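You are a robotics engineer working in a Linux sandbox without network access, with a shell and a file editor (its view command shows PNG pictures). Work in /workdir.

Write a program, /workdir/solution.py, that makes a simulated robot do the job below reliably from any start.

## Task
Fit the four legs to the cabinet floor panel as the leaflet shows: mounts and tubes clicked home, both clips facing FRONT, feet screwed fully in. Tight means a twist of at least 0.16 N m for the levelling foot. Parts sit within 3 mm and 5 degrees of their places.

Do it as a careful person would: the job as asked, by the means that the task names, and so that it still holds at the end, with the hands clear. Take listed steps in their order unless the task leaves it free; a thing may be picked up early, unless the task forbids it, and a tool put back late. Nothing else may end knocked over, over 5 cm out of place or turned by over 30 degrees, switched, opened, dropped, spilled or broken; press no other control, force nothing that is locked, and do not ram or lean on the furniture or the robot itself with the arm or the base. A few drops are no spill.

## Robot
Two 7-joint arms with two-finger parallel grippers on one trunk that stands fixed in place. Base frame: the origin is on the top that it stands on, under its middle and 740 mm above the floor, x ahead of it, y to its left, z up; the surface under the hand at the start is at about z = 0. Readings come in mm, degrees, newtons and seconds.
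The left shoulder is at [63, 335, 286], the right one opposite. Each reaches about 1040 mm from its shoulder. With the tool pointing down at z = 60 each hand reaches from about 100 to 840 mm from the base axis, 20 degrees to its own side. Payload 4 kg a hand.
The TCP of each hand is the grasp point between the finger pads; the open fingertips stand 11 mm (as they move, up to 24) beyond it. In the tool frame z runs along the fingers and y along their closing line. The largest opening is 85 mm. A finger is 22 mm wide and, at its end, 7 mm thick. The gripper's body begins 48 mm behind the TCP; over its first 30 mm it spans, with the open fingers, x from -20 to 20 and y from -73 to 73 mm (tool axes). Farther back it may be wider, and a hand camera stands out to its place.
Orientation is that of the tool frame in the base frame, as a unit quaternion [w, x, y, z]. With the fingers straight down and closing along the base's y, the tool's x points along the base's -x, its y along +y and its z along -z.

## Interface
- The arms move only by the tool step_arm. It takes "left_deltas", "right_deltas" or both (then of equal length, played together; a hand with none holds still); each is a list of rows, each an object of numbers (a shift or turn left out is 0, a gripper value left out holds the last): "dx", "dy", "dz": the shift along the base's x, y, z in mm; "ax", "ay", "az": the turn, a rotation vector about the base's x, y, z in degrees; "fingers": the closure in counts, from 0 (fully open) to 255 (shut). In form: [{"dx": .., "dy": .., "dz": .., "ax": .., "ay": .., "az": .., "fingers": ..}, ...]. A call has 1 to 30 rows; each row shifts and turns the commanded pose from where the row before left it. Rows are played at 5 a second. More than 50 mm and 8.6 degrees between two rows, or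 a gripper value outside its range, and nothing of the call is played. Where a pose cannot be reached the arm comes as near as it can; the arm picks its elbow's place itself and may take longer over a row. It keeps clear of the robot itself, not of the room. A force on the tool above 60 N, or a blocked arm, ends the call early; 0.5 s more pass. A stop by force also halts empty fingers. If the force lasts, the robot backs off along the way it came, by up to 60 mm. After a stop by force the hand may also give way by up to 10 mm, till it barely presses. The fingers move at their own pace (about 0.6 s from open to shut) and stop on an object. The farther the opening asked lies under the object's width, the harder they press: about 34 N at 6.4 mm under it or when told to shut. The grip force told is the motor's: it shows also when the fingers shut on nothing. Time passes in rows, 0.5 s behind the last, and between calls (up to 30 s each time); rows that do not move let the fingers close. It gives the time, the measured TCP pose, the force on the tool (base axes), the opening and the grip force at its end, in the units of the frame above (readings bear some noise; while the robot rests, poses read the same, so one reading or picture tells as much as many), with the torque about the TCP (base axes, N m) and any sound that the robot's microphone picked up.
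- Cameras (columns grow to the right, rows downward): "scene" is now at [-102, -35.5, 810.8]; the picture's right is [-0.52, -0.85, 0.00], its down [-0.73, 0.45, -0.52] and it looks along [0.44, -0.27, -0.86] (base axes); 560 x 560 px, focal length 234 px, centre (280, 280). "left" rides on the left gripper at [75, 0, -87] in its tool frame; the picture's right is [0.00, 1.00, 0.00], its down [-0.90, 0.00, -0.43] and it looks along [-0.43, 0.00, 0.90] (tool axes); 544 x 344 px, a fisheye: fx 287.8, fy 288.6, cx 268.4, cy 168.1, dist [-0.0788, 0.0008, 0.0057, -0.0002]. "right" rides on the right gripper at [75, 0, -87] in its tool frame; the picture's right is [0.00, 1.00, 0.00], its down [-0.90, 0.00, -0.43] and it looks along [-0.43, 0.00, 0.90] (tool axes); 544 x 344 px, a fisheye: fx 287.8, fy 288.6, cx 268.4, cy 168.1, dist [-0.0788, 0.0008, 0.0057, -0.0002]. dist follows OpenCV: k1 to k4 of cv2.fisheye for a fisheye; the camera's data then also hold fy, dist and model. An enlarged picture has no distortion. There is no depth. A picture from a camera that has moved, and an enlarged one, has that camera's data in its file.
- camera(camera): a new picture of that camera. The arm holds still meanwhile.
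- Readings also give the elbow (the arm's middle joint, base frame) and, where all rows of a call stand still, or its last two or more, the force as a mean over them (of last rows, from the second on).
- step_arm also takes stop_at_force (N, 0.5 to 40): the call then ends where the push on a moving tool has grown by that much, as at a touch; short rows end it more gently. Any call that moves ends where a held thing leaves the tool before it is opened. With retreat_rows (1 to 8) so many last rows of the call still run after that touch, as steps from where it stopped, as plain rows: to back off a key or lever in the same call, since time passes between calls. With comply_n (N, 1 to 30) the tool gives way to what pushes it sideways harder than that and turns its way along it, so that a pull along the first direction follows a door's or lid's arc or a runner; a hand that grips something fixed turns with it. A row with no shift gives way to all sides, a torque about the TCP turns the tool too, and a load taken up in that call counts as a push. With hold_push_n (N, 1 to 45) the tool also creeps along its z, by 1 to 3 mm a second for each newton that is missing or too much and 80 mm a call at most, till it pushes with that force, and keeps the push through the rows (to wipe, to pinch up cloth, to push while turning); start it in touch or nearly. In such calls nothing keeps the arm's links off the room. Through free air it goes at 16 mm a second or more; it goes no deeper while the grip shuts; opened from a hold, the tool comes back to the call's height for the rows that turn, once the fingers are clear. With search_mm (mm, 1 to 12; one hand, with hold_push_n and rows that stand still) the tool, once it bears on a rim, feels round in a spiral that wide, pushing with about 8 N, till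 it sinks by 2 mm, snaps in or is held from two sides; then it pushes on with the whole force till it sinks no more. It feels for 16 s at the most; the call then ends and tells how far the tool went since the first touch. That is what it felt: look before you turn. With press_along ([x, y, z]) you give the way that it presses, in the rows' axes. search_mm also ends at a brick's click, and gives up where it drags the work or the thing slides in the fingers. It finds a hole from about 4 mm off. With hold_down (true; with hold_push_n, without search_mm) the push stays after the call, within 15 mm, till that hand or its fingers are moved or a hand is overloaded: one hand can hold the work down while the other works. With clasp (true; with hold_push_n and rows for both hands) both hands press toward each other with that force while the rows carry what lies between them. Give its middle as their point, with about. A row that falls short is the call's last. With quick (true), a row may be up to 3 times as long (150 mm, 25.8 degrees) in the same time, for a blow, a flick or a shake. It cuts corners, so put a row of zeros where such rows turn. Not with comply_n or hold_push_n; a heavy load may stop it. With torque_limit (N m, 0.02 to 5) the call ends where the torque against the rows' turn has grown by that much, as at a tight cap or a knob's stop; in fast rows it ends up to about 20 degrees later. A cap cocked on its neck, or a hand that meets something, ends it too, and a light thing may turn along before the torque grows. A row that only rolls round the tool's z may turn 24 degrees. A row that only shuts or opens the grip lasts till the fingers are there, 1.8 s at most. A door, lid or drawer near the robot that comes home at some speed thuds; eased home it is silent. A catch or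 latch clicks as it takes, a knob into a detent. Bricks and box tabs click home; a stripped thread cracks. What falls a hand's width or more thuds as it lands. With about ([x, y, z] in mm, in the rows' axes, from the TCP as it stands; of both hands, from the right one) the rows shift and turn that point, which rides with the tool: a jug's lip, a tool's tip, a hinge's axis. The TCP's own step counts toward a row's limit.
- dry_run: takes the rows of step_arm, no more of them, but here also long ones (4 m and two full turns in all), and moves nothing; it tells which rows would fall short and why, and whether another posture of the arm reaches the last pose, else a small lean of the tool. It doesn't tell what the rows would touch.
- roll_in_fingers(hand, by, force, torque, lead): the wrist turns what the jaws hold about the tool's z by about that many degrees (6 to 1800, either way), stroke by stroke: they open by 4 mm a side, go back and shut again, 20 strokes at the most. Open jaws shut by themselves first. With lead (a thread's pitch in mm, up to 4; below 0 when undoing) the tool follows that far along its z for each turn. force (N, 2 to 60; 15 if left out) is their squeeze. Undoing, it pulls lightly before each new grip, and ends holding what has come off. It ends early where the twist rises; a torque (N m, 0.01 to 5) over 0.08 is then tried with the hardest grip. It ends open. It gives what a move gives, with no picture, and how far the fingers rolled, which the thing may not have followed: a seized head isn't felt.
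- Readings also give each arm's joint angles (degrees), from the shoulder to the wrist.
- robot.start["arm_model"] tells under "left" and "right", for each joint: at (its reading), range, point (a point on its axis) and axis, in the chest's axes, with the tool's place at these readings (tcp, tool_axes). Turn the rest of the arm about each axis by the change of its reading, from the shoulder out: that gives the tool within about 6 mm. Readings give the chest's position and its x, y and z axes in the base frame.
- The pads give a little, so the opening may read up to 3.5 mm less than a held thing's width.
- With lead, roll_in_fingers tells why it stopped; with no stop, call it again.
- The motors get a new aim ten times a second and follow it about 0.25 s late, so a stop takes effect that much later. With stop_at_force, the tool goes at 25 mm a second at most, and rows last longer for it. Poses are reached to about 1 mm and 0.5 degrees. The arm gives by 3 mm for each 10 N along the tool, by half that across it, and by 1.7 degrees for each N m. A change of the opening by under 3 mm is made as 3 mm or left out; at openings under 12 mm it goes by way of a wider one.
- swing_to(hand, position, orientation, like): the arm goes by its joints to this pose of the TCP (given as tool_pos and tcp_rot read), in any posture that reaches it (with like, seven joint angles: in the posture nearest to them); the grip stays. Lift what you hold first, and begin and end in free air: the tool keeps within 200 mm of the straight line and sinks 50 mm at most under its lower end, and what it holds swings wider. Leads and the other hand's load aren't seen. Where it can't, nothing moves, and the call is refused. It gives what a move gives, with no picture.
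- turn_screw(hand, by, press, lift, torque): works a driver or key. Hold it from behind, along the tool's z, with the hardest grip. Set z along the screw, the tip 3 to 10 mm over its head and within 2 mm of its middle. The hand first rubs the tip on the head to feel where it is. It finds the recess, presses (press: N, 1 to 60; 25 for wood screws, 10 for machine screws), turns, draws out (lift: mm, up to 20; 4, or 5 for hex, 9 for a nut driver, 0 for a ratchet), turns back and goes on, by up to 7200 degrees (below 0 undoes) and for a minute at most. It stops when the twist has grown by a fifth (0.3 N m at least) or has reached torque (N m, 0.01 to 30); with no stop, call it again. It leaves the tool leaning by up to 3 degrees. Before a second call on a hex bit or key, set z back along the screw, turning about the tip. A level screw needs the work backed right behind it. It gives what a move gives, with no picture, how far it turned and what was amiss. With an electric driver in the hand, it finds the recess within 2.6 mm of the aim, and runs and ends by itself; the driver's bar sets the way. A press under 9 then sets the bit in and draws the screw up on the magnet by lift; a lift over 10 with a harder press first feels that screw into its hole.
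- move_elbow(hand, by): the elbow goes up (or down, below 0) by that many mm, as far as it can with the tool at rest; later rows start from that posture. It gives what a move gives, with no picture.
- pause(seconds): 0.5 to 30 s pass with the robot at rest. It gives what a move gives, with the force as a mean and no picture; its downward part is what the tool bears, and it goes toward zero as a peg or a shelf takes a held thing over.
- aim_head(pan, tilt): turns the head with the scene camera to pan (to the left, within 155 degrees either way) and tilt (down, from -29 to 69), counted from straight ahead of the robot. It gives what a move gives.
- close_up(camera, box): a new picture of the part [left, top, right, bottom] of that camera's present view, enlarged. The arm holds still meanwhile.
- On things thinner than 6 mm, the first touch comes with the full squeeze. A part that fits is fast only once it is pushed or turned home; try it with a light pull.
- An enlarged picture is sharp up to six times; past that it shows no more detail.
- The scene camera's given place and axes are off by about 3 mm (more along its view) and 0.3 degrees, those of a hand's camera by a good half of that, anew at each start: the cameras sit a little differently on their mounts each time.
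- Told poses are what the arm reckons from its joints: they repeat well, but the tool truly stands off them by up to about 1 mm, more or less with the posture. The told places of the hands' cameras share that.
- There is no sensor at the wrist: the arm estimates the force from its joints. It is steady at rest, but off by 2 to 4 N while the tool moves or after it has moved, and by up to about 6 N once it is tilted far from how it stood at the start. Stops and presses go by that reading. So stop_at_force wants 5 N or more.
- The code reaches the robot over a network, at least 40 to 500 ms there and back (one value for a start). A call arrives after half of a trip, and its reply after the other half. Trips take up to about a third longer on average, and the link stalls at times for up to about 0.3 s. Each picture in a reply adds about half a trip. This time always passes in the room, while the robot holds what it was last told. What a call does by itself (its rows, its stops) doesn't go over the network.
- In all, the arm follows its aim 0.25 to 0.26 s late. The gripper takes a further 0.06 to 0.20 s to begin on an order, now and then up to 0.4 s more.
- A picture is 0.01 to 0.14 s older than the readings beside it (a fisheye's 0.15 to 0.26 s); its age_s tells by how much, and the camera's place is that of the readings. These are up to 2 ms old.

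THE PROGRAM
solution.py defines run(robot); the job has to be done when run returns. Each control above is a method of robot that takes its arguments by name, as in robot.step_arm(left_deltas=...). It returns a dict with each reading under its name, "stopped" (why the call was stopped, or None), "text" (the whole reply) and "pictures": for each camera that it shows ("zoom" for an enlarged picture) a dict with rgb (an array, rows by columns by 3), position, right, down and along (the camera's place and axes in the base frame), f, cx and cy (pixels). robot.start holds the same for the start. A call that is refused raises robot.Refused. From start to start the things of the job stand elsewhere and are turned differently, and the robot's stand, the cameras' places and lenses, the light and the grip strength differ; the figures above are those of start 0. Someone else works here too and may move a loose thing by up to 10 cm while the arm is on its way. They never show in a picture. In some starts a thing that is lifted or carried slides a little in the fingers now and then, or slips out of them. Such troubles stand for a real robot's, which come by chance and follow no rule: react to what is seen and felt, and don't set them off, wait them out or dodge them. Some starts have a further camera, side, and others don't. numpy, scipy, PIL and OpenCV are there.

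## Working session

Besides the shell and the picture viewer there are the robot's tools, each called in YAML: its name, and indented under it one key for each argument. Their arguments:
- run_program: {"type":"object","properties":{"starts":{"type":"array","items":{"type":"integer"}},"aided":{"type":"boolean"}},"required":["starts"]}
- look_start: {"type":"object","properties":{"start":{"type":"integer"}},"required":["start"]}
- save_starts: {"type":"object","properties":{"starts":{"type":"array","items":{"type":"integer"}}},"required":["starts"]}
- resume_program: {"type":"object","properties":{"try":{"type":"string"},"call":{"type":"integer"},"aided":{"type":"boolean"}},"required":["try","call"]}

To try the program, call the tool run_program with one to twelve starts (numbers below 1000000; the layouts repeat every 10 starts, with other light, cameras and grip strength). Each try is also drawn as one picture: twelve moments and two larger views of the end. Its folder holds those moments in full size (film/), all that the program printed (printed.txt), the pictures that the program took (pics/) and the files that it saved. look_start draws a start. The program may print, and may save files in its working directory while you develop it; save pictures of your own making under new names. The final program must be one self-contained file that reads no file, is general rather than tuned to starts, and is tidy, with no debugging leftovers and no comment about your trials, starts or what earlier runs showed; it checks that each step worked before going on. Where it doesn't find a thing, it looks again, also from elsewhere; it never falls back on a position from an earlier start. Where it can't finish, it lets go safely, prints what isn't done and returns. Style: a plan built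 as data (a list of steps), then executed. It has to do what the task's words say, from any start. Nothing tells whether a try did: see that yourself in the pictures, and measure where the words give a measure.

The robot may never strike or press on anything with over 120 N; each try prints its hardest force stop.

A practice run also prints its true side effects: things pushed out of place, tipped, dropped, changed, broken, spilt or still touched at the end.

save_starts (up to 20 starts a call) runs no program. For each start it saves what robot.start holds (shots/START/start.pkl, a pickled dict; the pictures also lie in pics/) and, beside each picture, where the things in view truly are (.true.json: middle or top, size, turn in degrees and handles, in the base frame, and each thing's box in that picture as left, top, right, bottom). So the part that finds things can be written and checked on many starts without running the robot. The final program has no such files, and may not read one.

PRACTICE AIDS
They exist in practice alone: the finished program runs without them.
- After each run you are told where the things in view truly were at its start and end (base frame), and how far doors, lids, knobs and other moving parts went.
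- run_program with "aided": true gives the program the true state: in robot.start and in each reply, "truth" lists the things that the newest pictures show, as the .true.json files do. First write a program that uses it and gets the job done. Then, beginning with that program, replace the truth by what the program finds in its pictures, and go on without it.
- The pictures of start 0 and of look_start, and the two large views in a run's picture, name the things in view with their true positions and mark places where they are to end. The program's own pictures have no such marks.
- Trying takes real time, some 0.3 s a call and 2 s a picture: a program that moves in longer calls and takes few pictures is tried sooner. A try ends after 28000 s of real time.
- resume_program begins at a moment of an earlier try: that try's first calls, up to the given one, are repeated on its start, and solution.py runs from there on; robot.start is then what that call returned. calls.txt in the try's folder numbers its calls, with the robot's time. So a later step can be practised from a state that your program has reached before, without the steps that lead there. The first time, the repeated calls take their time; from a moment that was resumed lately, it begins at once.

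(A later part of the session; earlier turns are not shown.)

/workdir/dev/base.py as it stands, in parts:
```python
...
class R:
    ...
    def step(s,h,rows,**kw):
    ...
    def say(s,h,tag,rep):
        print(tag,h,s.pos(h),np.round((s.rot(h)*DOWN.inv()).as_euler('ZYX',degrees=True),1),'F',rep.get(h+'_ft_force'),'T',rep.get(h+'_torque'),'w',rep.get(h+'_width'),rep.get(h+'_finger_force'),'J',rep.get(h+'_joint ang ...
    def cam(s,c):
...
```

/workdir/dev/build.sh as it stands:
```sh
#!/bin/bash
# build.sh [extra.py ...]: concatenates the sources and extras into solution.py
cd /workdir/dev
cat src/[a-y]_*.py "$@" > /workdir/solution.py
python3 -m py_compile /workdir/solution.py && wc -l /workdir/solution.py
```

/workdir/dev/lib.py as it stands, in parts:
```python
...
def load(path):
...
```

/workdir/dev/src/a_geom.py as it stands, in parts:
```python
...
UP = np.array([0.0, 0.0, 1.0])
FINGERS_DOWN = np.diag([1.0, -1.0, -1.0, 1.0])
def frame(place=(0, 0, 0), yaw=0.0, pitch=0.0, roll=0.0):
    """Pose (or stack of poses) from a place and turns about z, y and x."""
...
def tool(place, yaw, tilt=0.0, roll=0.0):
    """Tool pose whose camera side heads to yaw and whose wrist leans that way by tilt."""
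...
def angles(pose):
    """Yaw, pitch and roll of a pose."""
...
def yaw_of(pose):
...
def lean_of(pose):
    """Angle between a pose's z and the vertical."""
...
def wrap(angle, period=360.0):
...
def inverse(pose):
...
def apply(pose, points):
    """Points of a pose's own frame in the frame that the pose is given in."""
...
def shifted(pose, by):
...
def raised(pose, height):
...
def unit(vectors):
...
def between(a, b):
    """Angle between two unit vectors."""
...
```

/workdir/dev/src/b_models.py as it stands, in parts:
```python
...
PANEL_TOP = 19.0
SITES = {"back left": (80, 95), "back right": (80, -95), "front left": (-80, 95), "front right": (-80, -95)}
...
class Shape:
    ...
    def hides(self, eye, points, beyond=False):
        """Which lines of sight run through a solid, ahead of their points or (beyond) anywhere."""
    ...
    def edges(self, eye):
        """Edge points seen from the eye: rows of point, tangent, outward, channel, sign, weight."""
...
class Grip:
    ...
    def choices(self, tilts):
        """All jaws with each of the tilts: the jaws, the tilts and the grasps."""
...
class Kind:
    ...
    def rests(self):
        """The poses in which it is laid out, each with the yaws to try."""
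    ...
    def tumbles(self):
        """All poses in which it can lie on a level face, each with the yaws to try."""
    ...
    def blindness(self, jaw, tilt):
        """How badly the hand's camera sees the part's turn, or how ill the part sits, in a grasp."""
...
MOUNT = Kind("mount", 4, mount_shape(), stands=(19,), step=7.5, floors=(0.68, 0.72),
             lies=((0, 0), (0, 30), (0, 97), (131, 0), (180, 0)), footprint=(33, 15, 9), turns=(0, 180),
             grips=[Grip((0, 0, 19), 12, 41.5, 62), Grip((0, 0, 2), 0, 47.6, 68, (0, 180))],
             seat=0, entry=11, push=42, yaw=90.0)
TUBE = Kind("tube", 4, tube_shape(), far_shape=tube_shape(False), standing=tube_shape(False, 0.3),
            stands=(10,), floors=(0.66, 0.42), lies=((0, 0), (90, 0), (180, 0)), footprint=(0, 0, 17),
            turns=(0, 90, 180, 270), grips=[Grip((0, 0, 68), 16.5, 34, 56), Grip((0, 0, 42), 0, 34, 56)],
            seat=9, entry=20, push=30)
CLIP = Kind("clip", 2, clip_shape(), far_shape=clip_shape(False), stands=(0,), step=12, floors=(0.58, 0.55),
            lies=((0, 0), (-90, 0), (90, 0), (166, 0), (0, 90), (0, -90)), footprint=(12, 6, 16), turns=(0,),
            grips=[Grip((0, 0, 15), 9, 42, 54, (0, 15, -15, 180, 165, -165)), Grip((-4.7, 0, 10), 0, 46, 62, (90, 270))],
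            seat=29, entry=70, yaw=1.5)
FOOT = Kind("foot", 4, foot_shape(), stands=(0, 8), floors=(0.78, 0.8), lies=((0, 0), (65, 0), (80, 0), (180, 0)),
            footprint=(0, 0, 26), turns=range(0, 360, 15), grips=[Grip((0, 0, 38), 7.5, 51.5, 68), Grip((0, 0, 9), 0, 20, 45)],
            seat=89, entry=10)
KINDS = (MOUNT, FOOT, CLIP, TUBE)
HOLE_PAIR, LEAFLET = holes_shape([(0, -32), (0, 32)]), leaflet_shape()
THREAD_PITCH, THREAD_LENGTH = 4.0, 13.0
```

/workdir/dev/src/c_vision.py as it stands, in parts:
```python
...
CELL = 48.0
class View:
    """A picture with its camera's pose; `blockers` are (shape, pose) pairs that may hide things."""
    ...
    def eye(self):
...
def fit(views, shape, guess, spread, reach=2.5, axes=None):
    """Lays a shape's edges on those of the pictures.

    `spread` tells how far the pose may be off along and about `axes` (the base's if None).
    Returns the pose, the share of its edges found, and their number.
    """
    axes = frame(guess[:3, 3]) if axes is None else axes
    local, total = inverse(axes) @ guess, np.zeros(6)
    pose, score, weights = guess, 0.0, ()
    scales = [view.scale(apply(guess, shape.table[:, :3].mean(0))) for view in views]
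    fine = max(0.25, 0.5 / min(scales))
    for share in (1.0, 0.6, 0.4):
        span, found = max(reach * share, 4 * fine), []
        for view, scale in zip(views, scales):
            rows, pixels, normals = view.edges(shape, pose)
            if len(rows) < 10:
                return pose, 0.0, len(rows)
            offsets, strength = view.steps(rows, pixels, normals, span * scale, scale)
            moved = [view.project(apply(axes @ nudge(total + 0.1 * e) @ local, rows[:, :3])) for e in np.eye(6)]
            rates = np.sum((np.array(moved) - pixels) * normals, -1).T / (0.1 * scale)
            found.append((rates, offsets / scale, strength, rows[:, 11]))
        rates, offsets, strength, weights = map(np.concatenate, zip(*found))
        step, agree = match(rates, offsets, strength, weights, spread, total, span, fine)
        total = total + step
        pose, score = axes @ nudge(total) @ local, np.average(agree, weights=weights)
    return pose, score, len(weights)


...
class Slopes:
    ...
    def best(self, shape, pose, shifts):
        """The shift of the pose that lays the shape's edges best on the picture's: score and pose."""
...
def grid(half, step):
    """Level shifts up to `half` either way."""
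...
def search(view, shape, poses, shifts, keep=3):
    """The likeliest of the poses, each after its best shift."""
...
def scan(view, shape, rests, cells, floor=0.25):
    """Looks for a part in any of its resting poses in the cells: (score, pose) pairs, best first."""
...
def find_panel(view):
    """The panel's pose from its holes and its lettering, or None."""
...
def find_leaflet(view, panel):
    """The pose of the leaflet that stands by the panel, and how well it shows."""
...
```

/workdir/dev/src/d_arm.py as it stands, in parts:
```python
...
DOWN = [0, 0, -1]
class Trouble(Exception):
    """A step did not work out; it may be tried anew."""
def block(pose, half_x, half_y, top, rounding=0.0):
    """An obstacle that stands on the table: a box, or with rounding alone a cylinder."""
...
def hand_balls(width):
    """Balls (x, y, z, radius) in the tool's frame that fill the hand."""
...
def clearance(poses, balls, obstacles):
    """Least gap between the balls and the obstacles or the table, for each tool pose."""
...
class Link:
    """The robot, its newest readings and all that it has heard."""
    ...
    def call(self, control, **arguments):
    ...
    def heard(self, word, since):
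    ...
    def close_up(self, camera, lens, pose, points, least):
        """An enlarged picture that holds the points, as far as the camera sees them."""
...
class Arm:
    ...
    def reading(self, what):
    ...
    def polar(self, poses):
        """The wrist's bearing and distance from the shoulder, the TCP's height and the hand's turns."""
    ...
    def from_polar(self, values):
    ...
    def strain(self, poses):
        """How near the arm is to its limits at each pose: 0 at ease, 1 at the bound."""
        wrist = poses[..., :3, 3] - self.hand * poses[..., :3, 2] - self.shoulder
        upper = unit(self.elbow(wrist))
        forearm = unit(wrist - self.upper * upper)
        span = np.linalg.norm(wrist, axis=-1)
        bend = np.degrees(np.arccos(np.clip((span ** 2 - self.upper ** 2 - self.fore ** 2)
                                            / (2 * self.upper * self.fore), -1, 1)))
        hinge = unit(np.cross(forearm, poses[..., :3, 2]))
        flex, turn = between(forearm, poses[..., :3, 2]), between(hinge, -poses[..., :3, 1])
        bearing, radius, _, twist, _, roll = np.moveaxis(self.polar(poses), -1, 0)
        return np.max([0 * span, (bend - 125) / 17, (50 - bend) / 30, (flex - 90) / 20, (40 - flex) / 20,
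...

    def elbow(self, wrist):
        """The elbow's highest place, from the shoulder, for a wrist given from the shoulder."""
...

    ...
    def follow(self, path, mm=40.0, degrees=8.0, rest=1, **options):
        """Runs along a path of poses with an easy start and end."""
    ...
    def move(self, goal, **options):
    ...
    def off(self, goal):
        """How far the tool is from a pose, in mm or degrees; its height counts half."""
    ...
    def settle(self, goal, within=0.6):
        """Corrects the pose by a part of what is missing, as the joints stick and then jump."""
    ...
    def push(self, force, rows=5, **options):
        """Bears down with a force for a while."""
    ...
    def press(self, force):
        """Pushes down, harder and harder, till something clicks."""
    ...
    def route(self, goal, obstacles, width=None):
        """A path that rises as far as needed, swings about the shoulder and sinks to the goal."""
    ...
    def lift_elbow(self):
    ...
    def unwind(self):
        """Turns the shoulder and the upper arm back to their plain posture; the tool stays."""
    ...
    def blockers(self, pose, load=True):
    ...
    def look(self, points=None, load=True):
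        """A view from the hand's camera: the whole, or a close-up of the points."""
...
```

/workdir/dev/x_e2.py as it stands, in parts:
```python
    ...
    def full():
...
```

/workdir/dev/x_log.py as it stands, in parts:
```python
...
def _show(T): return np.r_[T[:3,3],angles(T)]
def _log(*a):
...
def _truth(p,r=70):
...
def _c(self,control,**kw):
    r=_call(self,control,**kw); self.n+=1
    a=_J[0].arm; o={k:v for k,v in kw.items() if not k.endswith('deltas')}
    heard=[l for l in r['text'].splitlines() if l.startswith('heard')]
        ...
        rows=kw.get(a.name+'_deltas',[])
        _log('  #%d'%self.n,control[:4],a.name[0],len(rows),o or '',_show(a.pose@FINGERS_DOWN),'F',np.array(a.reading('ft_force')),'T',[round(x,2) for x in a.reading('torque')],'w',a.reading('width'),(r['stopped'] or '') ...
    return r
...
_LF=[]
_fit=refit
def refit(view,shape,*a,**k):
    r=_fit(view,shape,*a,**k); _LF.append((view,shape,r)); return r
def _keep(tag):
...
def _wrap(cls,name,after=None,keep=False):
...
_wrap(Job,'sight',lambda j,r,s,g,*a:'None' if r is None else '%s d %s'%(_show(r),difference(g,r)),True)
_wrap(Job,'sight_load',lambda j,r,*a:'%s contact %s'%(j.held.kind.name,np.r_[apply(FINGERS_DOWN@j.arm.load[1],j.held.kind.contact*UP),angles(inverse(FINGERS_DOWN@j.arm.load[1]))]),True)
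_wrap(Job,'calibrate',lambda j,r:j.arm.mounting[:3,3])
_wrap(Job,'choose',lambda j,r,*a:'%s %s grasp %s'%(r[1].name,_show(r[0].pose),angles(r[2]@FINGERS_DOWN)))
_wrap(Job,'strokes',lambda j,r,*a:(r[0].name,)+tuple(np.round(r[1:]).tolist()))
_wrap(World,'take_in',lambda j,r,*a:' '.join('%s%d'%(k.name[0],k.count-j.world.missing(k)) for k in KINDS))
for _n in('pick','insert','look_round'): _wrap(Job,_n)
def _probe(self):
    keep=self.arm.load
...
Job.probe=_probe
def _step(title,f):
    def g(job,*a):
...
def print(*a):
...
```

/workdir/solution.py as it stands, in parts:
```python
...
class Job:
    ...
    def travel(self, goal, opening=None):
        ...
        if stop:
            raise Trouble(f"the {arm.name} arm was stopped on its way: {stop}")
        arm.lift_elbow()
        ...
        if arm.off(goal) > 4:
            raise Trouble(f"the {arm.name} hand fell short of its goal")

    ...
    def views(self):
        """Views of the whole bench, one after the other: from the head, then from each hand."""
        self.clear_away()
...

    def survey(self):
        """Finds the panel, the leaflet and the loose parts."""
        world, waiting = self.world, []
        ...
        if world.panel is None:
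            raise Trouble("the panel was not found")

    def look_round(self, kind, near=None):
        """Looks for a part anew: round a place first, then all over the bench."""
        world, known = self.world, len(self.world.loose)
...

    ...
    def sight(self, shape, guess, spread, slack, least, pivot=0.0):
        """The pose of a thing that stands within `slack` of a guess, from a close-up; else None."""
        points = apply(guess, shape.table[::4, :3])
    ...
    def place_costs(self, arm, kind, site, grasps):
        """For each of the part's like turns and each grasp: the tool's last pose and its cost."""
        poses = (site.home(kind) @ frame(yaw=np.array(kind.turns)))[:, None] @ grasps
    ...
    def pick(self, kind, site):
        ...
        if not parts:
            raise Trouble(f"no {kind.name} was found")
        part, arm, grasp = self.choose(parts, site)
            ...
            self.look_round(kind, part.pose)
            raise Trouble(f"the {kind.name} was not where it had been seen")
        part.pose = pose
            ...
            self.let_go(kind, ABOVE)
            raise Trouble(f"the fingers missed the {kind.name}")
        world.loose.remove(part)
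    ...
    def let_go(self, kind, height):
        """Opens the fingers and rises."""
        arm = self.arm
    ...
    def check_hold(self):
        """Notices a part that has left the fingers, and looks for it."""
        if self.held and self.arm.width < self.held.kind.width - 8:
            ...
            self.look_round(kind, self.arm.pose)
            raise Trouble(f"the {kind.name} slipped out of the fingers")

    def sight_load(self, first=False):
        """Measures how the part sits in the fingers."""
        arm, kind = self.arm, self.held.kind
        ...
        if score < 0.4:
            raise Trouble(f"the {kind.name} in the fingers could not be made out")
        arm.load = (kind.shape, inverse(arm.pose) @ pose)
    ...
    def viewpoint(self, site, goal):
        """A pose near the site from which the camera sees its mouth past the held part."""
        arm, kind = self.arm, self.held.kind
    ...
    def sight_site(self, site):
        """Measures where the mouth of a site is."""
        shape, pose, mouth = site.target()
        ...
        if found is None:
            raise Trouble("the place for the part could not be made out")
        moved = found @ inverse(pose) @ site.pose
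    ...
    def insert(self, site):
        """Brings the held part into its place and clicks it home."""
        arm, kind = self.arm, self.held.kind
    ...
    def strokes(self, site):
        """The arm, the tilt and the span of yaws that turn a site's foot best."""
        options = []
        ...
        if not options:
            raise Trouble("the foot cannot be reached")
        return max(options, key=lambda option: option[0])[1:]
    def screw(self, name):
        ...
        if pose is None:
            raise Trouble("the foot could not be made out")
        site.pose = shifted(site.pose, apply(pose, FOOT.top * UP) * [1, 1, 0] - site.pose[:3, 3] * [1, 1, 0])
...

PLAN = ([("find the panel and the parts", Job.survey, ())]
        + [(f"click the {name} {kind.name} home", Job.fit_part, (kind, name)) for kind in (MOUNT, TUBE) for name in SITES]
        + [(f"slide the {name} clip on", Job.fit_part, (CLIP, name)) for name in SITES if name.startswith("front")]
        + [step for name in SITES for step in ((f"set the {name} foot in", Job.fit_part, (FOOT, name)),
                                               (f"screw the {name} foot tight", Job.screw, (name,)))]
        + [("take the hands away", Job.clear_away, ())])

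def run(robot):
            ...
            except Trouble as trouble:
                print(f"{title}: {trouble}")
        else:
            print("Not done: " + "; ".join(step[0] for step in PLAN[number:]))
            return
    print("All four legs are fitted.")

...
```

```bash
cd /workdir/dev; cat > src/e_world.py <<'P'

# ---------------------------------------------------------------- what is where

LEVEL = [3, 3, 0.01, 0.01, 0.01, 8]  # spread of a fit that may only shift and turn on the table
CELLS = np.array([(x, y, 0) for x in np.arange(-130, 800, CELL) for y in np.arange(-1000, 1000, CELL)], float)


class Part:
    """`strayed`: it fell, was moved or was set aside, and may be in the way."""

    def __init__(self, kind, pose, strayed=False):
        self.kind, self.pose, self.strayed, self.tries = kind, pose, strayed, 0

    @property
    def middle(self):
        return apply(self.pose, self.kind.shape.middle)

    def obstacle(self, margin=0.0):
        corners = apply(self.pose, self.kind.shape.corners)
        if lean_of(self.pose) < 10:
            half_x, half_y, rounding = self.kind.footprint
            return block(self.pose, half_x, half_y, corners[:, 2].max(), rounding + margin)
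        radius = np.linalg.norm((corners - self.middle)[:, :2], axis=1).max()
        return block(frame(self.middle), 0, 0, corners[:, 2].max(), radius + margin)


class Site:
    """The place of one leg, the parts that sit there and how far its foot has been turned."""

    def __init__(self, pose, front):
        self.pose, self.kinds, self.turned = pose, [], 0.0
        self.needs = (MOUNT, TUBE, CLIP, FOOT) if front else (MOUNT, TUBE, FOOT)

    def home(self, kind):
        sunk = min(self.turned / 360 * THREAD_PITCH, THREAD_LENGTH) if kind is FOOT else 0.0
        return self.pose @ frame((kind.seat - sunk) * UP, kind.yaw)

    def parts(self):
        return [Part(kind, self.home(kind)) for kind in self.kinds]

    def target(self):
        """The shape that the next part goes into or over, and its pose."""
        for kind in (TUBE, MOUNT):
            if kind in self.kinds:
                return kind.standing, self.home(kind)
        return HOLE_PAIR, self.pose


class World:
    """The panel, the leaflet and the parts, as far as they have been seen."""

    def __init__(self, shoulders):
        self.panel, self.leaflet, self.sites, self.loose, self.holders = None, None, {}, [], []
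        self.robot = [block(frame(shoulder), 0, 0, 340, 50) for shoulder in shoulders]
        self.robot += [block(frame(), 0, 0, 900, 40), block(frame(), 80, 50, 45)]

    def set_panel(self, pose):
        self.panel = pose
        self.sites = {name: Site(pose @ frame((x, y, 0)), x < 0) for name, (x, y) in SITES.items()}

    def parts(self, but=None):
        """All known parts but one loose part or those of one site."""
        seated = [part for site in self.sites.values() if site is not but for part in site.parts()]
        return seated + [part for part in self.loose if part is not but]

    def lying(self, kind):
        return [part for part in self.loose if part.kind is kind]

    def missing(self, kind):
        return kind.count - sum(part.kind is kind for part in self.parts())

    def obstacles(self, but=None):
        found = self.robot + self.holders + [part.obstacle() for part in self.parts(but)]
        middle = self.panel @ frame((-5, 0, 0))
        found += [block(middle, 135, 150, PANEL_TOP), block(middle, 154, 118, 12), block(middle, 98, 168, 12)]
        if self.leaflet is None:
            return found + [block(self.panel @ frame((285, 0, 0)), 105, 260, 270)]
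        return found + [block(self.leaflet @ frame((96 + k * 14, 0, 0)), 100 - k * 14, 214, 53 * (k + 1) + 3)
                        for k in range(5)]

    def hazards(self):
        """What a travelling hand passes over: obstacles, parts that may have been moved, and clutter."""
        if self.panel is None:
            return self.robot + [block(frame(), 2000, 2000, 270)]
        unseen = 105 if self.missing(TUBE) > 0 else 45
        return self.obstacles() + [part.obstacle(100) for part in self.loose] + [block(frame(), 2000, 2000, unseen)]

    def finds(self, view, kind, rests, cells=CELLS):
        """Poses at which a view seems to show parts of a kind that aren't known, best first."""
        if self.leaflet is not None:
            view.blockers.append((LEAFLET, self.leaflet))
        for _, pose in scan(view, kind.far_shape, rests, cells, kind.floors[0]):
            if not self.explained(Part(kind, pose), view.eye):
                yield pose

    def explained(self, find, eye):
        """Whether a find stands where a known part does, or is only a known part's picture."""
        crown = find.middle + 0.9 * (find.kind.top - find.kind.shape.middle[2]) * find.pose[2, 2] * UP
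        for part in self.parts():
            back = inverse(part.pose)
            if np.linalg.norm((find.middle - part.middle)[:2]) < 32 or (
                    find.kind is not CLIP and part.kind.shape.hides(apply(back, eye), apply(back, [crown]), True)[0]):
                return True
        return False

    def take_in(self, view):
        """Adds the parts that a view shows as they are laid out."""
        for kind in KINDS:
            for pose in self.finds(view, kind, kind.rests()) if self.missing(kind) > 0 else ():
                pose, score, _ = fit([view], kind.far_shape, pose, LEVEL)
                if score > kind.floors[1]:
                    self.loose.append(Part(kind, pose))

    def infer_holders(self):
        """Mounts sit in a board; tubes stand in a row along a block, their spigots square to it."""
        self.holders = [block(part.pose, 57, 36, 19) for part in self.lying(MOUNT)]
        tubes = self.lying(TUBE)
        gaps = np.array([(a.pose[:2, 3] - b.pose[:2, 3]) @ [1, 1j] for a in tubes for b in tubes if a is not b])
        gaps = gaps[abs(wrap(abs(gaps), 80)) < 8]
        for part in tubes if len(gaps) else ():
            part.pose = frame(part.pose[:3, 3], np.angle(np.sum(gaps ** 2), deg=True) / 2)
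            away = np.sign(part.pose[:3, 1] @ (part.pose - self.panel)[:3, 3])
            self.holders.append(block(part.pose @ frame((0, 39 * away, 0)), 40, 64, 30))

P
cat > src/f_job.py <<'P'

# ---------------------------------------------------------------- the job

TILTS = np.array([0, 7, -7, 14, -14, 22, -22, 30, -30, 38, -38, 45, -45, 52, -52])
SPOTS = [(0, 0), (-80, 0), (0, 95), (0, -95)]  # free places on the panel
ABOVE = 60.0  # the hand looks at a part from this far over its grasp
BARRED = 100.0  # the cost of a pose that must not be used
TIGHT = 0.3  # N m; well over what the foot needs and well under what unlatches its mount


def cost(arm, poses, opening, obstacles, least=0.0):
    """How awkward each tool pose is for an arm."""
    lifted = poses.copy()
    lifted[..., 2, 3] = np.maximum(poses[..., 2, 3], 205)
    strain = np.maximum(arm.strain(poses), 0.9 * arm.strain(lifted))
    gap = np.full(strain.shape, -5.0)
    gap[strain <= 1] = clearance(poses[strain <= 1], hand_balls(opening), obstacles) - least
    return 6 * strain ** 2 + 4 * np.exp(-np.maximum(gap, -5) / 6) + BARRED * (gap < 0)


class Job:
    def __init__(self, robot):
        self.link = Link(robot)
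        self.arms = [Arm(self.link, name) for name in ("right", "left")]
        self.world = World([arm.shoulder for arm in self.arms])
        self.arm, self.held, self.hold = self.arms[0], None, None  # the working arm, its part and its grip

    # ------------------------------------------------------------ travelling

    def travel(self, goal, opening=None):
        """Takes the working hand over everything to a pose; more gently with a part in it."""
        arm = self.arm
        if opening is not None and abs(arm.width - opening) > 3:
            arm.grip(opening)
        stop = arm.follow(arm.route(goal, self.world.hazards()), mm=22 if self.held else 40)
        self.check_hold()
        if stop:
            raise Trouble(f"the {arm.name} arm was stopped on its way: {stop}")
        arm.lift_elbow()
        arm.settle(goal, 1.5)
        if arm.off(goal) > 4:
            raise Trouble(f"the {arm.name} hand fell short of its goal")

    def park(self):
        arm = self.arm
        if not arm.parked:
            self.travel(arm.from_polar([45 if arm.name == "left" else -90, 300, 330, 0, 0, 0]))
            if arm.wound > 25:
                arm.unwind()
            arm.parked = True

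    def use(self, arm):
        """Makes an arm the working one, with the other out of its way."""
        if arm is not self.arm:
            self.park()
            self.arm = arm
        if arm.wound > 70:
            self.park()

    def clear_away(self):
        for arm in self.arms[::-1] if self.arm is self.arms[1] else self.arms:
            self.use(arm)
        self.park()

    def fit_arms(self):
        return [arm for arm in self.arms if arm.calibrated]

    # ------------------------------------------------------------ finding

    def views(self):
        """Views of the whole bench, one after the other: from the head, then from each hand."""
        self.clear_away()
        lens = self.link.call("camera", camera="scene")["pictures"]["scene"]
        head = self.overview = View(lens)
        gaze = head.eye - head.pose[:3, 2] * head.eye[2] / head.pose[2, 2]
        for across in (0, 380, -380):
            self.park()
            patch = gaze + [(x, y + across, 20) for x in (-300, 300) for y in (-220, 220)]
            yield View(self.link.close_up("scene", lens, head.pose, patch, 90))
        for arm, bearings in zip(self.arms, ((-105, -55, 0, 55), (0, -55))):
            for bearing in bearings:
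                for tilt in (0, -25):
                    self.use(arm)
                    self.travel(arm.from_polar([bearing, 350, 310, 0, tilt, 0]), 85)
                    yield arm.look()

    def survey(self):
        """Finds the panel, the leaflet and the loose parts."""
        world, waiting = self.world, []
        for view in self.views():
            waiting.append(view)
            if world.panel is None:
                panel = find_panel(view)
                if panel is None:
                    continue
                world.set_panel(panel)
                leaflet, score = find_leaflet(self.overview, panel)
                world.leaflet = leaflet if score > 0.4 else None
            while waiting:
                world.take_in(waiting.pop())
            if all(world.missing(kind) <= 0 for kind in KINDS):
                break
        if world.panel is None:
            raise Trouble("the panel was not found")
        world.infer_holders()

    def lookouts(self, place, distance):
        """Takes a hand to two poses in turn from which its camera sees a place from different sides."""
        options = []
        for arm in self.fit_arms():
            poses = tool((0, 0, 0), *np.meshgrid(np.arange(0, 360, 15), (-15, 0, 15, 30))).reshape(-1, 4, 4)
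            camera = poses @ arm.mounting
            poses[:, :3, 3] = place - camera[:, :3, 3] - distance * camera[:, :3, 2]
            costs = cost(arm, poses, 85, self.world.hazards(), 15) + lean_of(camera @ FINGERS_DOWN) / 15
            pairs = costs[:, None] + costs + np.maximum(35 - between(camera[:, None, :3, 2], camera[:, :3, 2]), 0)
            options.append((pairs.min() + 6 * (arm is not self.arm), arm, poses[list(divmod(pairs.argmin(), len(poses)))]))
        worst, arm, poses = min(options, key=lambda option: option[0])
        for pose in poses if worst < BARRED else ():
            self.use(arm)
            self.travel(pose, 85)
            yield arm

    def inspect(self, kind, place):
        """Looks closely from two sides for a part that lies in any way; tells whether it is there."""
        box = place + [(x, y, 0) for x in (-62, 62) for y in (-62, 62)]
        views = [arm.look(box) for arm in self.lookouts(place, 270)]
        for view in views:
            view.blockers += [(part.kind.shape, part.pose) for part in self.world.parts()]
        pose, score = locate(views, kind, place) if views else (None, 0.0)
        if score < 0.5 or self.world.explained(Part(kind, pose), pose[:3, 3] + 500 * UP):
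            return False
        self.world.loose.append(Part(kind, pose, strayed=True))
        return True

    def look_round(self, kind, near=None):
        """Looks for a part anew: round a place first, then all over the bench."""
        sights, tried = [(self.views(), CELLS)], []
        if near is not None:
            close = CELLS[np.linalg.norm((CELLS - near)[:, :2], axis=1) < 230]
            sights.insert(0, ((arm.look() for arm in self.lookouts(near * [1, 1, 0], 370)), close))
        for views, cells in sights:
            for view in views:
                for pose in list(self.world.finds(view, kind, kind.tumbles(), cells))[:4]:
                    place = Part(kind, pose).middle
                    if all(np.linalg.norm(place - other) > 25 for other in tried):
                        tried.append(place)
                        if self.inspect(kind, place):
                            return

    def sight(self, shape, guess, spread, slack, least, pivot=0.0, blockers=()):
        """The pose of a thing that stands within `slack` of a guess, from a close-up; else None."""
        points = apply(guess, shape.table[::4, :3])
        view = self.arm.look(np.vstack([points + (x, y, 0) for x in (-slack, slack) for y in (-slack, slack)]))
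        view.blockers += blockers
        turns = np.array((0, -8, 8, -16, 16) if spread[5] > 5 else (0,))
        poses = frame(guess[:3, 3], turns) @ shifted(guess, -guess[:3, 3])
        starts = search(view, shape, poses, grid(slack, 2.0), 2)
        pose, score, count = refit([view], shape, starts + [guess], spread, frame(apply(starts[0], pivot * UP)))
        return pose if score > least and count > shape.least / 2 else None

    def calibrate(self, name):
        """Finds how a hand's camera sits, by looking at holes or at a mount from several sides."""
        arm, world, options = next(arm for arm in self.arms if arm.name == name), self.world, []
        targets = [(HOLE_PAIR, site.pose, 0) for site in world.sites.values()]
        for shape, pose, top in targets + [(MOUNT.shape, part.pose, MOUNT.top) for part in world.lying(MOUNT)]:
            yaws = arm.polar(tool(pose[:3, 3], 0))[0] + np.arange(-115, 116, 10)
            poses = tool(apply(pose, np.outer(top + np.array([120, 70]), UP))[:, None], yaws)
            free = np.flatnonzero(cost(arm, poses, 85, world.obstacles(), 10).max(0) < BARRED)
            if len(free) > 8:
                chosen = poses[[0, 1, 0, 1], free[np.linspace(len(free) - 1, 0, 4).astype(int)]]
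                options.append((arm.strain(chosen).max() - len(free) / 6 + (top > 0), chosen, shape, pose))
        for _, poses, shape, pose in sorted(options, key=lambda option: option[0]):
            views, points = [], apply(pose, shape.table[::4, :3])
            self.use(arm)
            for goal in poses:
                self.travel(goal, 85)
                views.append(arm.look(np.vstack([points + (x, y, 0) for x in (-10, 10) for y in (-10, 10)])))
            correction = calibrate(views, shape, search(views[0], shape, [pose], grid(12, 2.0))[0])
            if correction is not None:
                arm.mounting, arm.calibrated = arm.mounting @ correction, True
                return
        if arm is self.arms[0]:
            raise Trouble(f"the {name} camera could not be calibrated")

    # ------------------------------------------------------------ choosing grasps

    def place_costs(self, arm, kind, site, grasps):
        """For each of the part's like turns and each grasp: the tool's last pose and its cost."""
        poses = (site.home(kind) @ frame(yaw=np.array(kind.turns)))[:, None] @ grasps
        return poses, cost(arm, poses, kind.grip.opening, self.world.obstacles(site))

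    def best_grasps(self, kind, poses, site, but=None):
        """For a part at each pose: the cost, the arm and the grasp that bring it to a site best."""
        jaws, tilts, grasps = kind.grip.choices(TILTS)
        options = []
        for arm in self.fit_arms():
            placing = self.place_costs(arm, kind, site, grasps)[1].min(0) + abs(tilts) / 8 + kind.blindness(jaws, tilts)
            rows = [placing + cost(arm, pose @ grasps, kind.grip.opening, self.world.obstacles(but)) for pose in poses]
            options.append([(row.min() + 2 * (arm is not self.arm), arm, grasps[row.argmin()]) for row in rows])
        return [min(ways, key=lambda way: way[0]) for ways in zip(*options)]

    def choose(self, parts, site):
        """The part for a site, such that the other parts suit the other sites too; its best grasp."""
        kind = parts[0].kind
        sites = [site] + [other for other in self.world.sites.values()
                          if other is not site and kind in other.needs and kind not in other.kinds]
        options = [[self.best_grasps(kind, [part.pose], place, part)[0] for part in parts] for place in sites]
        costs = np.minimum([[option[0] for option in row] for row in options], BARRED)
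        costs[0] += [(2 + 60 * part.strayed) * part.tries - 150 * part.strayed - 1000 for part in parts]
        index = linear_sum_assignment(costs)[1][0]
        return parts[index], options[0][index]

    def resting_places(self, kind, site, but=None):
        """Free poses on the panel for a part, and how hard it is to get it from each to a site."""
        poses = np.array([self.world.panel @ frame((*spot, 0), yaw) @ shifted(rest, -apply(rest, kind.shape.middle) * [1, 1, 0])
                          for spot in SPOTS for rest, yaws in kind.tumbles() for yaw in yaws[::2]])
        corners = np.c_[kind.shape.corners[::2], np.zeros(len(kind.shape.corners[::2]))]
        others = [part.obstacle() for part in self.world.parts(but)] + self.world.robot
        poses = poses[clearance(poses, corners, others) > 6]
        costs = np.array([option[0] for option in self.best_grasps(kind, poses, site, but)])
        toppling = 3.0 * (apply(poses, kind.shape.middle)[:, 2] > PANEL_TOP + 33)
        return poses, np.minimum(costs + toppling, 50 + lean_of(poses) / 6)

    # ------------------------------------------------------------ picking and setting down

    def pick(self, kind, site):
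        """Takes a part in the grip that fits it; a part that lies ill for that is turned over."""
        if not self.world.lying(kind):
            self.look_round(kind)
        if not self.world.lying(kind):
            raise Trouble(f"no {kind.name} was found")
        part, (awkward, arm, grasp) = self.choose(self.world.lying(kind), site)
        part.tries += 1
        if awkward >= BARRED:
            self.turn_over(part, site)
            raise Trouble(f"the {kind.name} had to be laid down another way")
        self.take(part, arm, kind.grip, grasp)
        self.sight_load(first=True)

    def turn_over(self, part, site):
        places, prospects = self.resting_places(part.kind, site, part)
        obstacles, options = self.world.obstacles(part), []
        for arm in self.fit_arms():
            for grip in part.kind.grips:
                grasps = grip.choices(np.arange(-180, 180, 7.5))[2]
                taking = cost(arm, part.pose @ grasps, grip.opening, obstacles)
                for index in np.flatnonzero(taking < BARRED):
                    total = taking[index] + prospects + cost(arm, places @ grasps[index], grip.opening, obstacles, -2)
                    options.append((total.min(), arm, grip, grasps[index], places[total.argmin()]))
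        awkward, arm, grip, grasp, place = min(options, key=lambda option: option[0], default=(BARRED,) * 5)
        if awkward >= BARRED:
            raise Trouble(f"the {part.kind.name} cannot be reached")
        self.take(part, arm, grip, grasp)
        self.lay_down(place)

    def take(self, part, arm, grip, grasp):
        """Looks at a part once more, grips it and lifts it."""
        kind, upright = part.kind, lean_of(part.pose) < 10
        self.use(arm)
        self.travel(raised(part.pose @ grasp, ABOVE), grip.opening)
        spread = [2, 2, 5 if kind is FOOT and upright else 1, 0.01, 0.01, 0.01 if upright and len(kind.turns) > 2 else 6]
        pose = self.sight(kind.standing if upright else kind.shape, part.pose, spread, 14, 0.45)
        if pose is None:
            self.world.loose.remove(part)
            self.look_round(kind, part.middle)
            raise Trouble(f"the {kind.name} was not where it had been seen")
        part.pose = pose
        goal = pose @ grasp
        arm.move(raised(goal, ABOVE - 10), rest=0)
        stop = arm.move(goal, mm=5, stop_at_force=12)
        if not stop:
            arm.settle(goal, 0.8)
            arm.grip(0)
        self.world.loose.remove(part)
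        self.held, self.hold, arm.load = part, grip, (kind.shape, inverse(arm.pose) @ pose)
        if stop or abs(arm.width - grip.width + 0.7) > 3:
            self.let_go(ABOVE)
            self.find_again(kind, part.middle, part.tries)
            raise Trouble(f"the fingers missed the {kind.name}")
        arm.move(raised(arm.pose, 40), mm=8)
        self.check_hold()

    def find_again(self, kind, place, tries=0):
        if self.inspect(kind, place):
            self.world.loose[-1].tries = tries
        else:
            self.look_round(kind, place)

    def lay_down(self, pose):
        """Sets the held part down at a pose and sees how it has come to lie."""
        arm, kind = self.arm, self.held.kind
        goal = pose @ inverse(arm.load[1])
        self.travel(raised(goal, 40))
        arm.move(raised(goal, 8), mm=8, stop_at_force=8)
        arm.move(raised(goal, -4), mm=1.5, stop_at_force=6)
        self.let_go(ABOVE)
        self.find_again(kind, Part(kind, pose).middle)

    def set_aside(self, site):
        """Lays the held part on the panel, so that it can be gripped anew."""
        places, prospects = self.resting_places(self.held.kind, site)
        costs = cost(self.arm, places @ inverse(self.arm.load[1]), self.hold.opening, self.world.obstacles(), -2)
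        self.lay_down(places[np.argmin(prospects + costs)])

    def let_go(self, height):
        """Opens the fingers and rises."""
        arm = self.arm
        self.held, arm.load = None, None
        arm.grip(self.hold.opening)
        arm.move(raised(arm.pose, height), mm=20)

    def check_hold(self):
        """Notices a part that has left the fingers, and looks for it."""
        arm = self.arm
        if self.held:
            if arm.width < self.hold.width - 8 or arm.reading("finger_force") < 5:
                kind, self.held, arm.load = self.held.kind, None, None
                arm.move(raised(arm.pose, 30), mm=15)
                self.look_round(kind, arm.pose[:3, 3])
                raise Trouble(f"the {kind.name} slipped out of the fingers")

    def sight_load(self, first=False):
        """Measures how the part sits in the fingers."""
        arm, kind = self.arm, self.held.kind
        guess = arm.pose @ arm.load[1]
        points = apply(guess, kind.shape.table[::4, :3])
        view = arm.look(np.vstack([points + 6 * UP, points - 12 * UP]), load=False)
        axes = arm.pose.copy()
        axes[:3, 3] = apply(guess, kind.grip.centre)
        turns = np.arange(-45, 45, 7.5) if first and kind is TUBE else (0,)
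        spread = [2, 0.7, 2, 0.5, 3, 0.01 if kind is FOOT else 5]
        pose, score, _ = refit([view], kind.shape, [guess @ frame(yaw=turn) for turn in turns], spread, axes)
        if score < 0.4:
            raise Trouble(f"the {kind.name} in the fingers could not be made out")
        arm.load = (kind.shape, inverse(arm.pose) @ pose)

    # ------------------------------------------------------------ fitting

    def placement(self, site):
        """The turn of the held part on its site that suits the arm best, or None."""
        arm, kind = self.arm, self.held.kind
        poses, costs = self.place_costs(arm, kind, site, inverse(arm.load[1])[None])
        costs = costs[:, 0] + abs(arm.polar(poses[:, 0])[:, 3] - arm.polar(arm.pose)[3]) / 120
        return kind.turns[np.argmin(costs)] if costs.min() < BARRED else None

    def goal(self, site, turn):
        return site.home(self.held.kind) @ frame(yaw=turn) @ inverse(self.arm.load[1])

    def viewpoint(self, site, goal):
        """A pose near the site from which the camera sees its mouth past the held part."""
        arm, kind = self.arm, self.held.kind
        shape, pose = site.target()
        ahead = frame(yaw=yaw_of(goal @ FINGERS_DOWN))
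        options = []
        for shift in [(x, y, z) for x in (0, -35, -55, -75, -95) for y in (0, -45, 45) for z in (25, 55)]:
            candidate = shifted(goal, apply(ahead, shift) + kind.entry * UP)
            view = View(arm.lens, candidate @ arm.mounting, arm.blockers(candidate))
            rows = view.edges(shape, pose)[0]
            seen = rows[rows[:, 2] > shape.table[:, 2].max() - 1, 11].sum()
            hindrance = cost(arm, candidate, kind.grip.width, self.world.obstacles(), 12)
            options.append((seen, hindrance + np.linalg.norm(shift) / 60, candidate))
        most = max(option[0] for option in options) + 1e-9
        return min(options, key=lambda option: option[1] - 15 * option[0] / most)[2]

    def sight_site(self, site):
        """Measures where the mouth of a site is."""
        shape, pose = site.target()
        spread = [2, 2, 0.7, 0.01, 0.01, 0.01 if TUBE in site.kinds else 2]
        found = self.sight(shape, pose, spread, 10, 0.4)
        if found is None:
            raise Trouble("the place for the part could not be made out")
        moved = found @ inverse(pose) @ site.pose
        site.pose = frame(np.r_[moved[:2, 3], PANEL_TOP], yaw_of(moved))

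    def sink(self, height):
        """Lowers the held part to a height of the TCP, feeling round where it catches; tells if it got there."""
        arm = self.arm
        arm.move(raised(arm.pose, -12), mm=1.2, rest=0, stop_at_force=8)
        for _ in range(3):
            if arm.pose[2, 3] > height + 2.5:
                arm.move(raised(arm.pose, height - 3 - arm.pose[2, 3]), mm=2.5, stop_at_force=8)
            self.check_hold()
            caught = arm.pose[2, 3]
            if caught < height + 4.5:
                return True
            arm.push(12, search_mm=2.5)
            if arm.pose[2, 3] > caught - 5:
                break
        arm.push(2, 3)
        return arm.pose[2, 3] < height + 4.5

    def insert(self, site):
        """Brings the held part into its place and clicks it home."""
        arm, kind = self.arm, self.held.kind
        turn = self.placement(site)
        if turn is None or self.hold is not kind.grip or self.held.tries > 4:
            self.set_aside(site)
            raise Trouble(f"the {kind.name} has to be gripped anew")
        self.held.tries += 1
        self.travel(self.viewpoint(site, self.goal(site, turn)))
        self.sight_load()
        self.sight_site(site)
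        goal = self.goal(site, turn)
        hover = raised(goal, kind.entry + 4)
        arm.follow(np.array([arm.pose, raised(hover, 14), hover]), mm=12)
        arm.settle(hover)
        self.check_hold()
        since = len(self.link.sounds)
        seated = self.sink(goal[2, 3])
        if seated and kind.push and not self.link.heard("snap", since):
            arm.press(kind.push)
            seated = self.link.heard("snap", since)
        if not seated:
            arm.move(raised(arm.pose, hover[2, 3] + 16 - arm.pose[2, 3]), mm=6)
            self.check_hold()
            raise Trouble(f"the {kind.name} did not go home")
        self.let_go(kind.entry + ABOVE - 10 if kind is CLIP else ABOVE)
        site.kinds.append(kind)

    def fit_part(self, kind, name):
        site = self.world.sites[name]
        if self.held is None:
            self.pick(kind, site)
        self.use(self.arm)
        self.insert(site)

    # ------------------------------------------------------------ screwing

    def strokes(self, site):
        """The arm, the tilt and the span of yaws that turn a site's foot best."""
        options = []
        lowest = site.pose @ frame((FOOT.seat - THREAD_LENGTH) * UP)
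        for arm in self.fit_arms():
            yaws = arm.polar(tool(site.pose[:3, 3], 0))[0] - yaw_of(site.pose) + np.arange(-125, 126, 5)
            for tilt in TILTS:
                poses = lowest @ FOOT.grip.grasp(yaws, tilt)
                free = cost(arm, poses, FOOT.grip.opening, self.world.obstacles(site), 10) < BARRED
                for first, end in np.flatnonzero(np.diff(np.r_[0, free, 0])).reshape(-1, 2):
                    low, high = yaws[[first, end - 1]]
                    options.append((high - low - 6 * abs(tilt) - 60 * (arm is not self.arm), arm, tilt, low, high))
        if not options:
            raise Trouble("the foot cannot be reached")
        return max(options, key=lambda option: option[0])[1:]

    def screw(self, name):
        """Turns a foot in, stroke by stroke, till it is tight. Bearing down keeps the mount latched."""
        site = self.world.sites[name]
        arm, tilt, low, high = self.strokes(site)
        self.use(arm)
        self.hold, full = FOOT.grip, THREAD_LENGTH / THREAD_PITCH * 360

        def path(first, last):
            return site.home(FOOT) @ FOOT.grip.grasp(np.linspace(first, last, 2 + int(abs(last - first) / 4)), tilt)

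        def turn(span, pace, **options):
            """Turns the gripped foot on, and tells whether the twist stopped it."""
            before = yaw_of(arm.pose) - yaw_of(site.pose)
            stop = arm.follow(path(before, before - span), mm=10, degrees=pace, hold_push_n=8, press_along=DOWN, **options)
            site.turned += float(span / 2 - wrap(yaw_of(arm.pose) - yaw_of(site.pose) - before + span / 2))
            return stop

        self.travel(raised(path(high, high)[0], 40), FOOT.grip.opening)
        pose = self.sight(FOOT.shape, site.home(FOOT), [2, 2, 3, 1, 1, 0.01], 6, 0.45, FOOT.top)
        if pose is None:
            raise Trouble("the foot could not be made out")
        site.pose = shifted(site.pose, (apply(pose, FOOT.top * UP) - site.pose[:3, 3]) * [1, 1, 0])
        arm.move(path(high, high)[0], mm=10)
        since, tight = len(self.link.sounds), False
        while not tight and site.turned < full + 720:
            arm.settle(path(high, high)[0])
            slack, start = arm.twist(), site.turned
            arm.grip(0)
            quick = min(high - low, full - 120 - site.turned)
            stop = turn(quick, 10, torque_limit=0.45) if quick > 10 else None
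            rest = high - low - (site.turned - start)
            if not stop and rest > 20:
                stop = turn(rest - 8, 1.5, torque_limit=0.3)
            for _ in range(8 if stop else 0):
                twist = arm.twist()
                if twist - slack > TIGHT + 0.05:
                    break
                turn(0.7, 1.5)
            arm.grip(FOOT.grip.opening)
            tight = bool(stop) and twist - arm.twist() > TIGHT and site.turned > full - 180
            if not tight:
                arm.follow(path(high - (site.turned - start), high), degrees=8 if tilt else 20)
        self.let_go(40)
        if not tight:
            raise Trouble("the foot does not get tight")


PLAN = ([("find the panel and the parts", Job.survey, ())]
        + [(f"calibrate the {name} hand's camera", Job.calibrate, (name,)) for name in ("left", "right")]
        + [(f"click the {name} {kind.name} home", Job.fit_part, (kind, name)) for kind in (MOUNT, TUBE) for name in SITES]
        + [(f"slide the {name} clip on", Job.fit_part, (CLIP, name)) for name in SITES if name.startswith("front")]
        + [step for name in SITES for step in ((f"set the {name} foot in", Job.fit_part, (FOOT, name)),
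                                               (f"screw the {name} foot tight", Job.screw, (name,)))]
        + [("take the hands away", Job.clear_away, ())])


def run(robot):
    job = Job(robot)
    for number, (title, action, arguments) in enumerate(PLAN):
        for _ in range(10):
            try:
                action(job, *arguments)
                break
            except Trouble as trouble:
                print(f"{title}: {trouble}")
        else:
            print("Not done: " + "; ".join(step[0] for step in PLAN[number:]))
            return
    print("All four legs are fitted.")
P
python3 - <<'P'
p='x_log.py'; s=open(p).read()
s=s.replace("""'w',a.reading('width'),(r['stopped'] or '')[:110]""","""'w',a.reading('width'),'J',*[int(x) for x in a.reading('joint angles')],(r['stopped'] or '')[:70],'OOR' if 'out of reach' in r['text'] else ''""")
s=s.replace("o={k:v for k,v in kw.items() if not k.endswith('deltas')}","o={k[:9]:(round(v,2) if isinstance(v,float) else v) for k,v in kw.items() if not k.endswith('deltas') and k not in('press_along','position','orientation','like')}")
s=s.replace("""def refit(view,shape,*a,**k):
    r=_fit(view,shape,*a,**k); _LF.append((view,shape,r)); return r""","""def refit(views,shape,*a,**k):
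    r=_fit(views,shape,*a,**k); _LF.append((views[0],shape,r)); return r
def _pack(v): return dict(pose=v.pose,picture={a:b for a,b in v.picture.items() if a!='rgb'},jpg=cv2.imencode('.png',v.picture['rgb'])[1],blockers=[(([k.name for k in KINDS if k.shape is s]+['finger'])[0],p) for s,p in v.blockers if s is not LEAFLET])
_locate=locate
def locate(views,kind,place):
    t=_t.time(); r=_locate(views,kind,place); j=_J[0]
    _pk.dump(dict(views=[_pack(v) for v in views],kind=kind.name,place=place,fit=r,truth=j.link.readings.get('truth')),open('l%03d.pkl'%j.link.n,'wb'))
    _log('locate',kind.name,place,'->',Part(kind,r[0]).middle,'lean %.0f score %.2f %.0fs'%(lean_of(r[0]),r[1],_t.time()-t),_truth(place)); return r
_finds=World.finds
def _f(self,view,kind,rests,cells=CELLS):
    if len(rests)<3: return _finds(self,view,kind,rests,cells)
    t=_t.time(); r=list(_finds(self,view,kind,rests,cells)); j=_J[0]
    _pk.dump(dict(views=[_pack(view)],kind=kind.name,cells=cells,known=[(p.kind.name,p.pose) for p in self.parts()],truth=j.link.readings.get('truth')),open('f%03d.pkl'%j.link.n,'wb'))
    _log('finds',kind.name,'%.0fs'%(_t.time()-t),*['%s/%.0f'%(Part(kind,p).middle.round(),lean_of(p)) for p in r[:5]]); return r
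World.finds=_f""")
s=s.replace("j.held.kind.contact*UP","j.held.kind.grip.centre")
s=s.replace("""_wrap(Job,'choose',lambda j,r,*a:'%s %s grasp %s'%(r[1].name,_show(r[0].pose),angles(r[2]@FINGERS_DOWN)))""","""_wrap(Job,'choose',lambda j,r,*a:'%s %s grasp %s cost %.1f'%(r[1][1].name,_show(r[0].pose),angles(r[1][2]@FINGERS_DOWN),r[1][0]))""")
s=s.replace("_wrap(Job,'calibrate',lambda j,r:","_wrap(Job,'calibrate',lambda j,r,*a:")
s=s.replace("for _n in('pick','insert','look_round')","for _n in('look_round','turn_over','set_aside','lay_down')")
a=s.index('def _probe'); b=s.index('def _step')
s=s[:a]+s[b:]
open(p,'w').write(s)
P
./build.sh x_log.py; cat > t21.py <<'P'
from lib import *
class R:
    class Refused(Exception): pass
    start=pickle.load(open('/workdir/shots/5/start.pkl','rb'))
j=Job(R); a=j.arms[0]
for tw in (0,90,130,145,-145):
  for r in (250,400,600):
    print(tw,r,[round(float(a.strain(a.from_polar([0,r,60,tw,t,0]))),2) for t in (0,-20,-45,-65,20,45)])
j.world.set_panel(frame((325,-130,19)))
for a in j.arms: a.calibrated=True
site=j.world.sites['front left']
for k in KINDS:
    t=time.time(); p,v=j.resting_places(k,site); print(k.name,len(p),time.time()-t,{int(round(l)):round(float(v[np.round(lean_of(p))==round(l)].min()),1) for l in lean_of(p)})
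print(cost(a,a.pose,50,j.world.obstacles()))
P
python3 t21.py
```

```text
1680 /workdir/solution.py
0 250 [1.22, 2.4, 2.4, 2.4, 1.01, 1.1]
0 400 [0.4, 1.55, 2.4, 2.4, 0.0, 0.0]
0 600 [0.0, 0.24, 1.87, 2.4, 0.0, 0.13]
90 250 [1.22, 1.01, 1.27, 1.0, 1.01, 1.1]
90 400 [0.4, 0.39, 1.01, 1.31, 0.26, 0.26]
90 600 [0.0, 0.06, 0.41, 0.67, 0.0, 0.0]
130 250 [1.22, 1.14, 1.3, 1.05, 1.23, 1.5]
130 400 [0.73, 0.87, 1.16, 1.35, 0.91, 1.03]
130 600 [0.73, 0.73, 0.82, 0.91, 0.73, 0.73]
145 250 [1.22, 1.23, 1.33, 1.13, 1.36, 1.77]
145 400 [1.0, 1.05, 1.24, 1.37, 1.16, 1.39]
145 600 [1.0, 1.0, 1.0, 1.05, 1.0, 1.0]
-145 250 [1.22, 1.23, 1.33, 1.13, 1.36, 1.77]
-145 400 [1.0, 1.05, 1.24, 1.37, 1.16, 1.39]
-145 600 [1.0, 1.0, 1.0, 1.05, 1.0, 1.0]
mount 192 0.5351440906524658 {0: 2.4, 30: 2.5, 97: 11.9, 131: 71.8, 180: 80.0}
foot 104 0.46353936195373535 {0: 3.7, 65: 2.2, 80: 4.3, 180: 80.0}
clip 288 0.43468332290649414 {0: 2.1, 90: 10.2, 166: 77.7}
tube 72 0.19325041770935059 {0: 3.5, 90: 12.2, 180: 80.0}
3.2835993631431273
```

```bash
cd /workdir/dev; python3 - <<'P'
p='src/d_arm.py'; s=open(p).read()
a=s.index('        hinge = unit(np.cross(forearm'); b=s.index('    def elbow(self')
s=s[:a]+'''        hinge, level = np.cross(forearm, poses[..., :3, 2]), unit(np.cross(UP, wrist))
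        forward = np.sum(hinge * level, -1)
        hinge = unit(hinge * np.sign(forward)[..., None] + 0.3 * level)
        flex, turn = between(forearm, poses[..., :3, 2]), between(hinge, -poses[..., :3, 1])
        bearing, radius, _, twist, _, roll = np.moveaxis(self.polar(poses), -1, 0)
        return np.max([np.clip(0.5 - 1.5 * forward, 0, 0.9), (bend - 125) / 17, (50 - bend) / 30, (flex - 90) / 20,
                       (turn - 100) / 55, (abs(twist) - 90) / 55, (abs(bearing) - 120) / 35, (220 - radius) / 60,
                       (lean_of(poses @ FINGERS_DOWN) - 45) / 30, (abs(roll) - 8) / 17], 0)

'''+s[b:]
open(p,'w').write(s)
P
python3 t21.py; ./build.sh x_log.py
```

```text
0 250 [0.96, 1.01, 1.1, 0.92, 1.01, 1.1]
0 400 [0.0, 0.27, 0.9, 0.9, 0.0, 0.0]
0 600 [0.0, 0.0, 0.43, 0.9, 0.0, 0.13]
90 250 [0.96, 1.01, 1.1, 0.92, 1.01, 1.1]
90 400 [0.0, 0.2, 0.73, 1.05, 0.0, 0.17]
90 600 [0.0, 0.0, 0.29, 0.67, 0.0, 0.0]
130 250 [0.96, 1.01, 1.24, 1.14, 1.19, 1.13]
130 400 [0.73, 0.78, 1.03, 1.2, 0.73, 1.2]
130 600 [0.73, 0.73, 0.79, 0.89, 0.73, 0.73]
145 250 [1.0, 1.08, 1.3, 1.22, 1.26, 1.22]
145 400 [1.0, 1.0, 1.16, 1.27, 1.0, 1.27]
145 600 [1.0, 1.0, 1.0, 1.05, 1.0, 1.0]
-145 250 [1.0, 1.08, 1.3, 1.22, 1.26, 1.22]
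-145 400 [1.0, 1.0, 1.16, 1.27, 1.0, 1.27]
-145 600 [1.0, 1.0, 1.0, 1.05, 1.0, 1.0]
mount 192 0.5198280811309814 {0: 0.7, 30: 0.9, 97: 9.9, 131: 71.8, 180: 80.0}
foot 104 0.40805935859680176 {0: 3.0, 65: 2.2, 80: 4.2, 180: 80.0}
clip 288 0.4722785949707031 {0: 1.1, 90: 8.0, 166: 77.7}
tube 72 0.19121217727661133 {0: 3.0, 90: 10.7, 180: 80.0}
3.2835993631431273
1681 /workdir/solution.py
```

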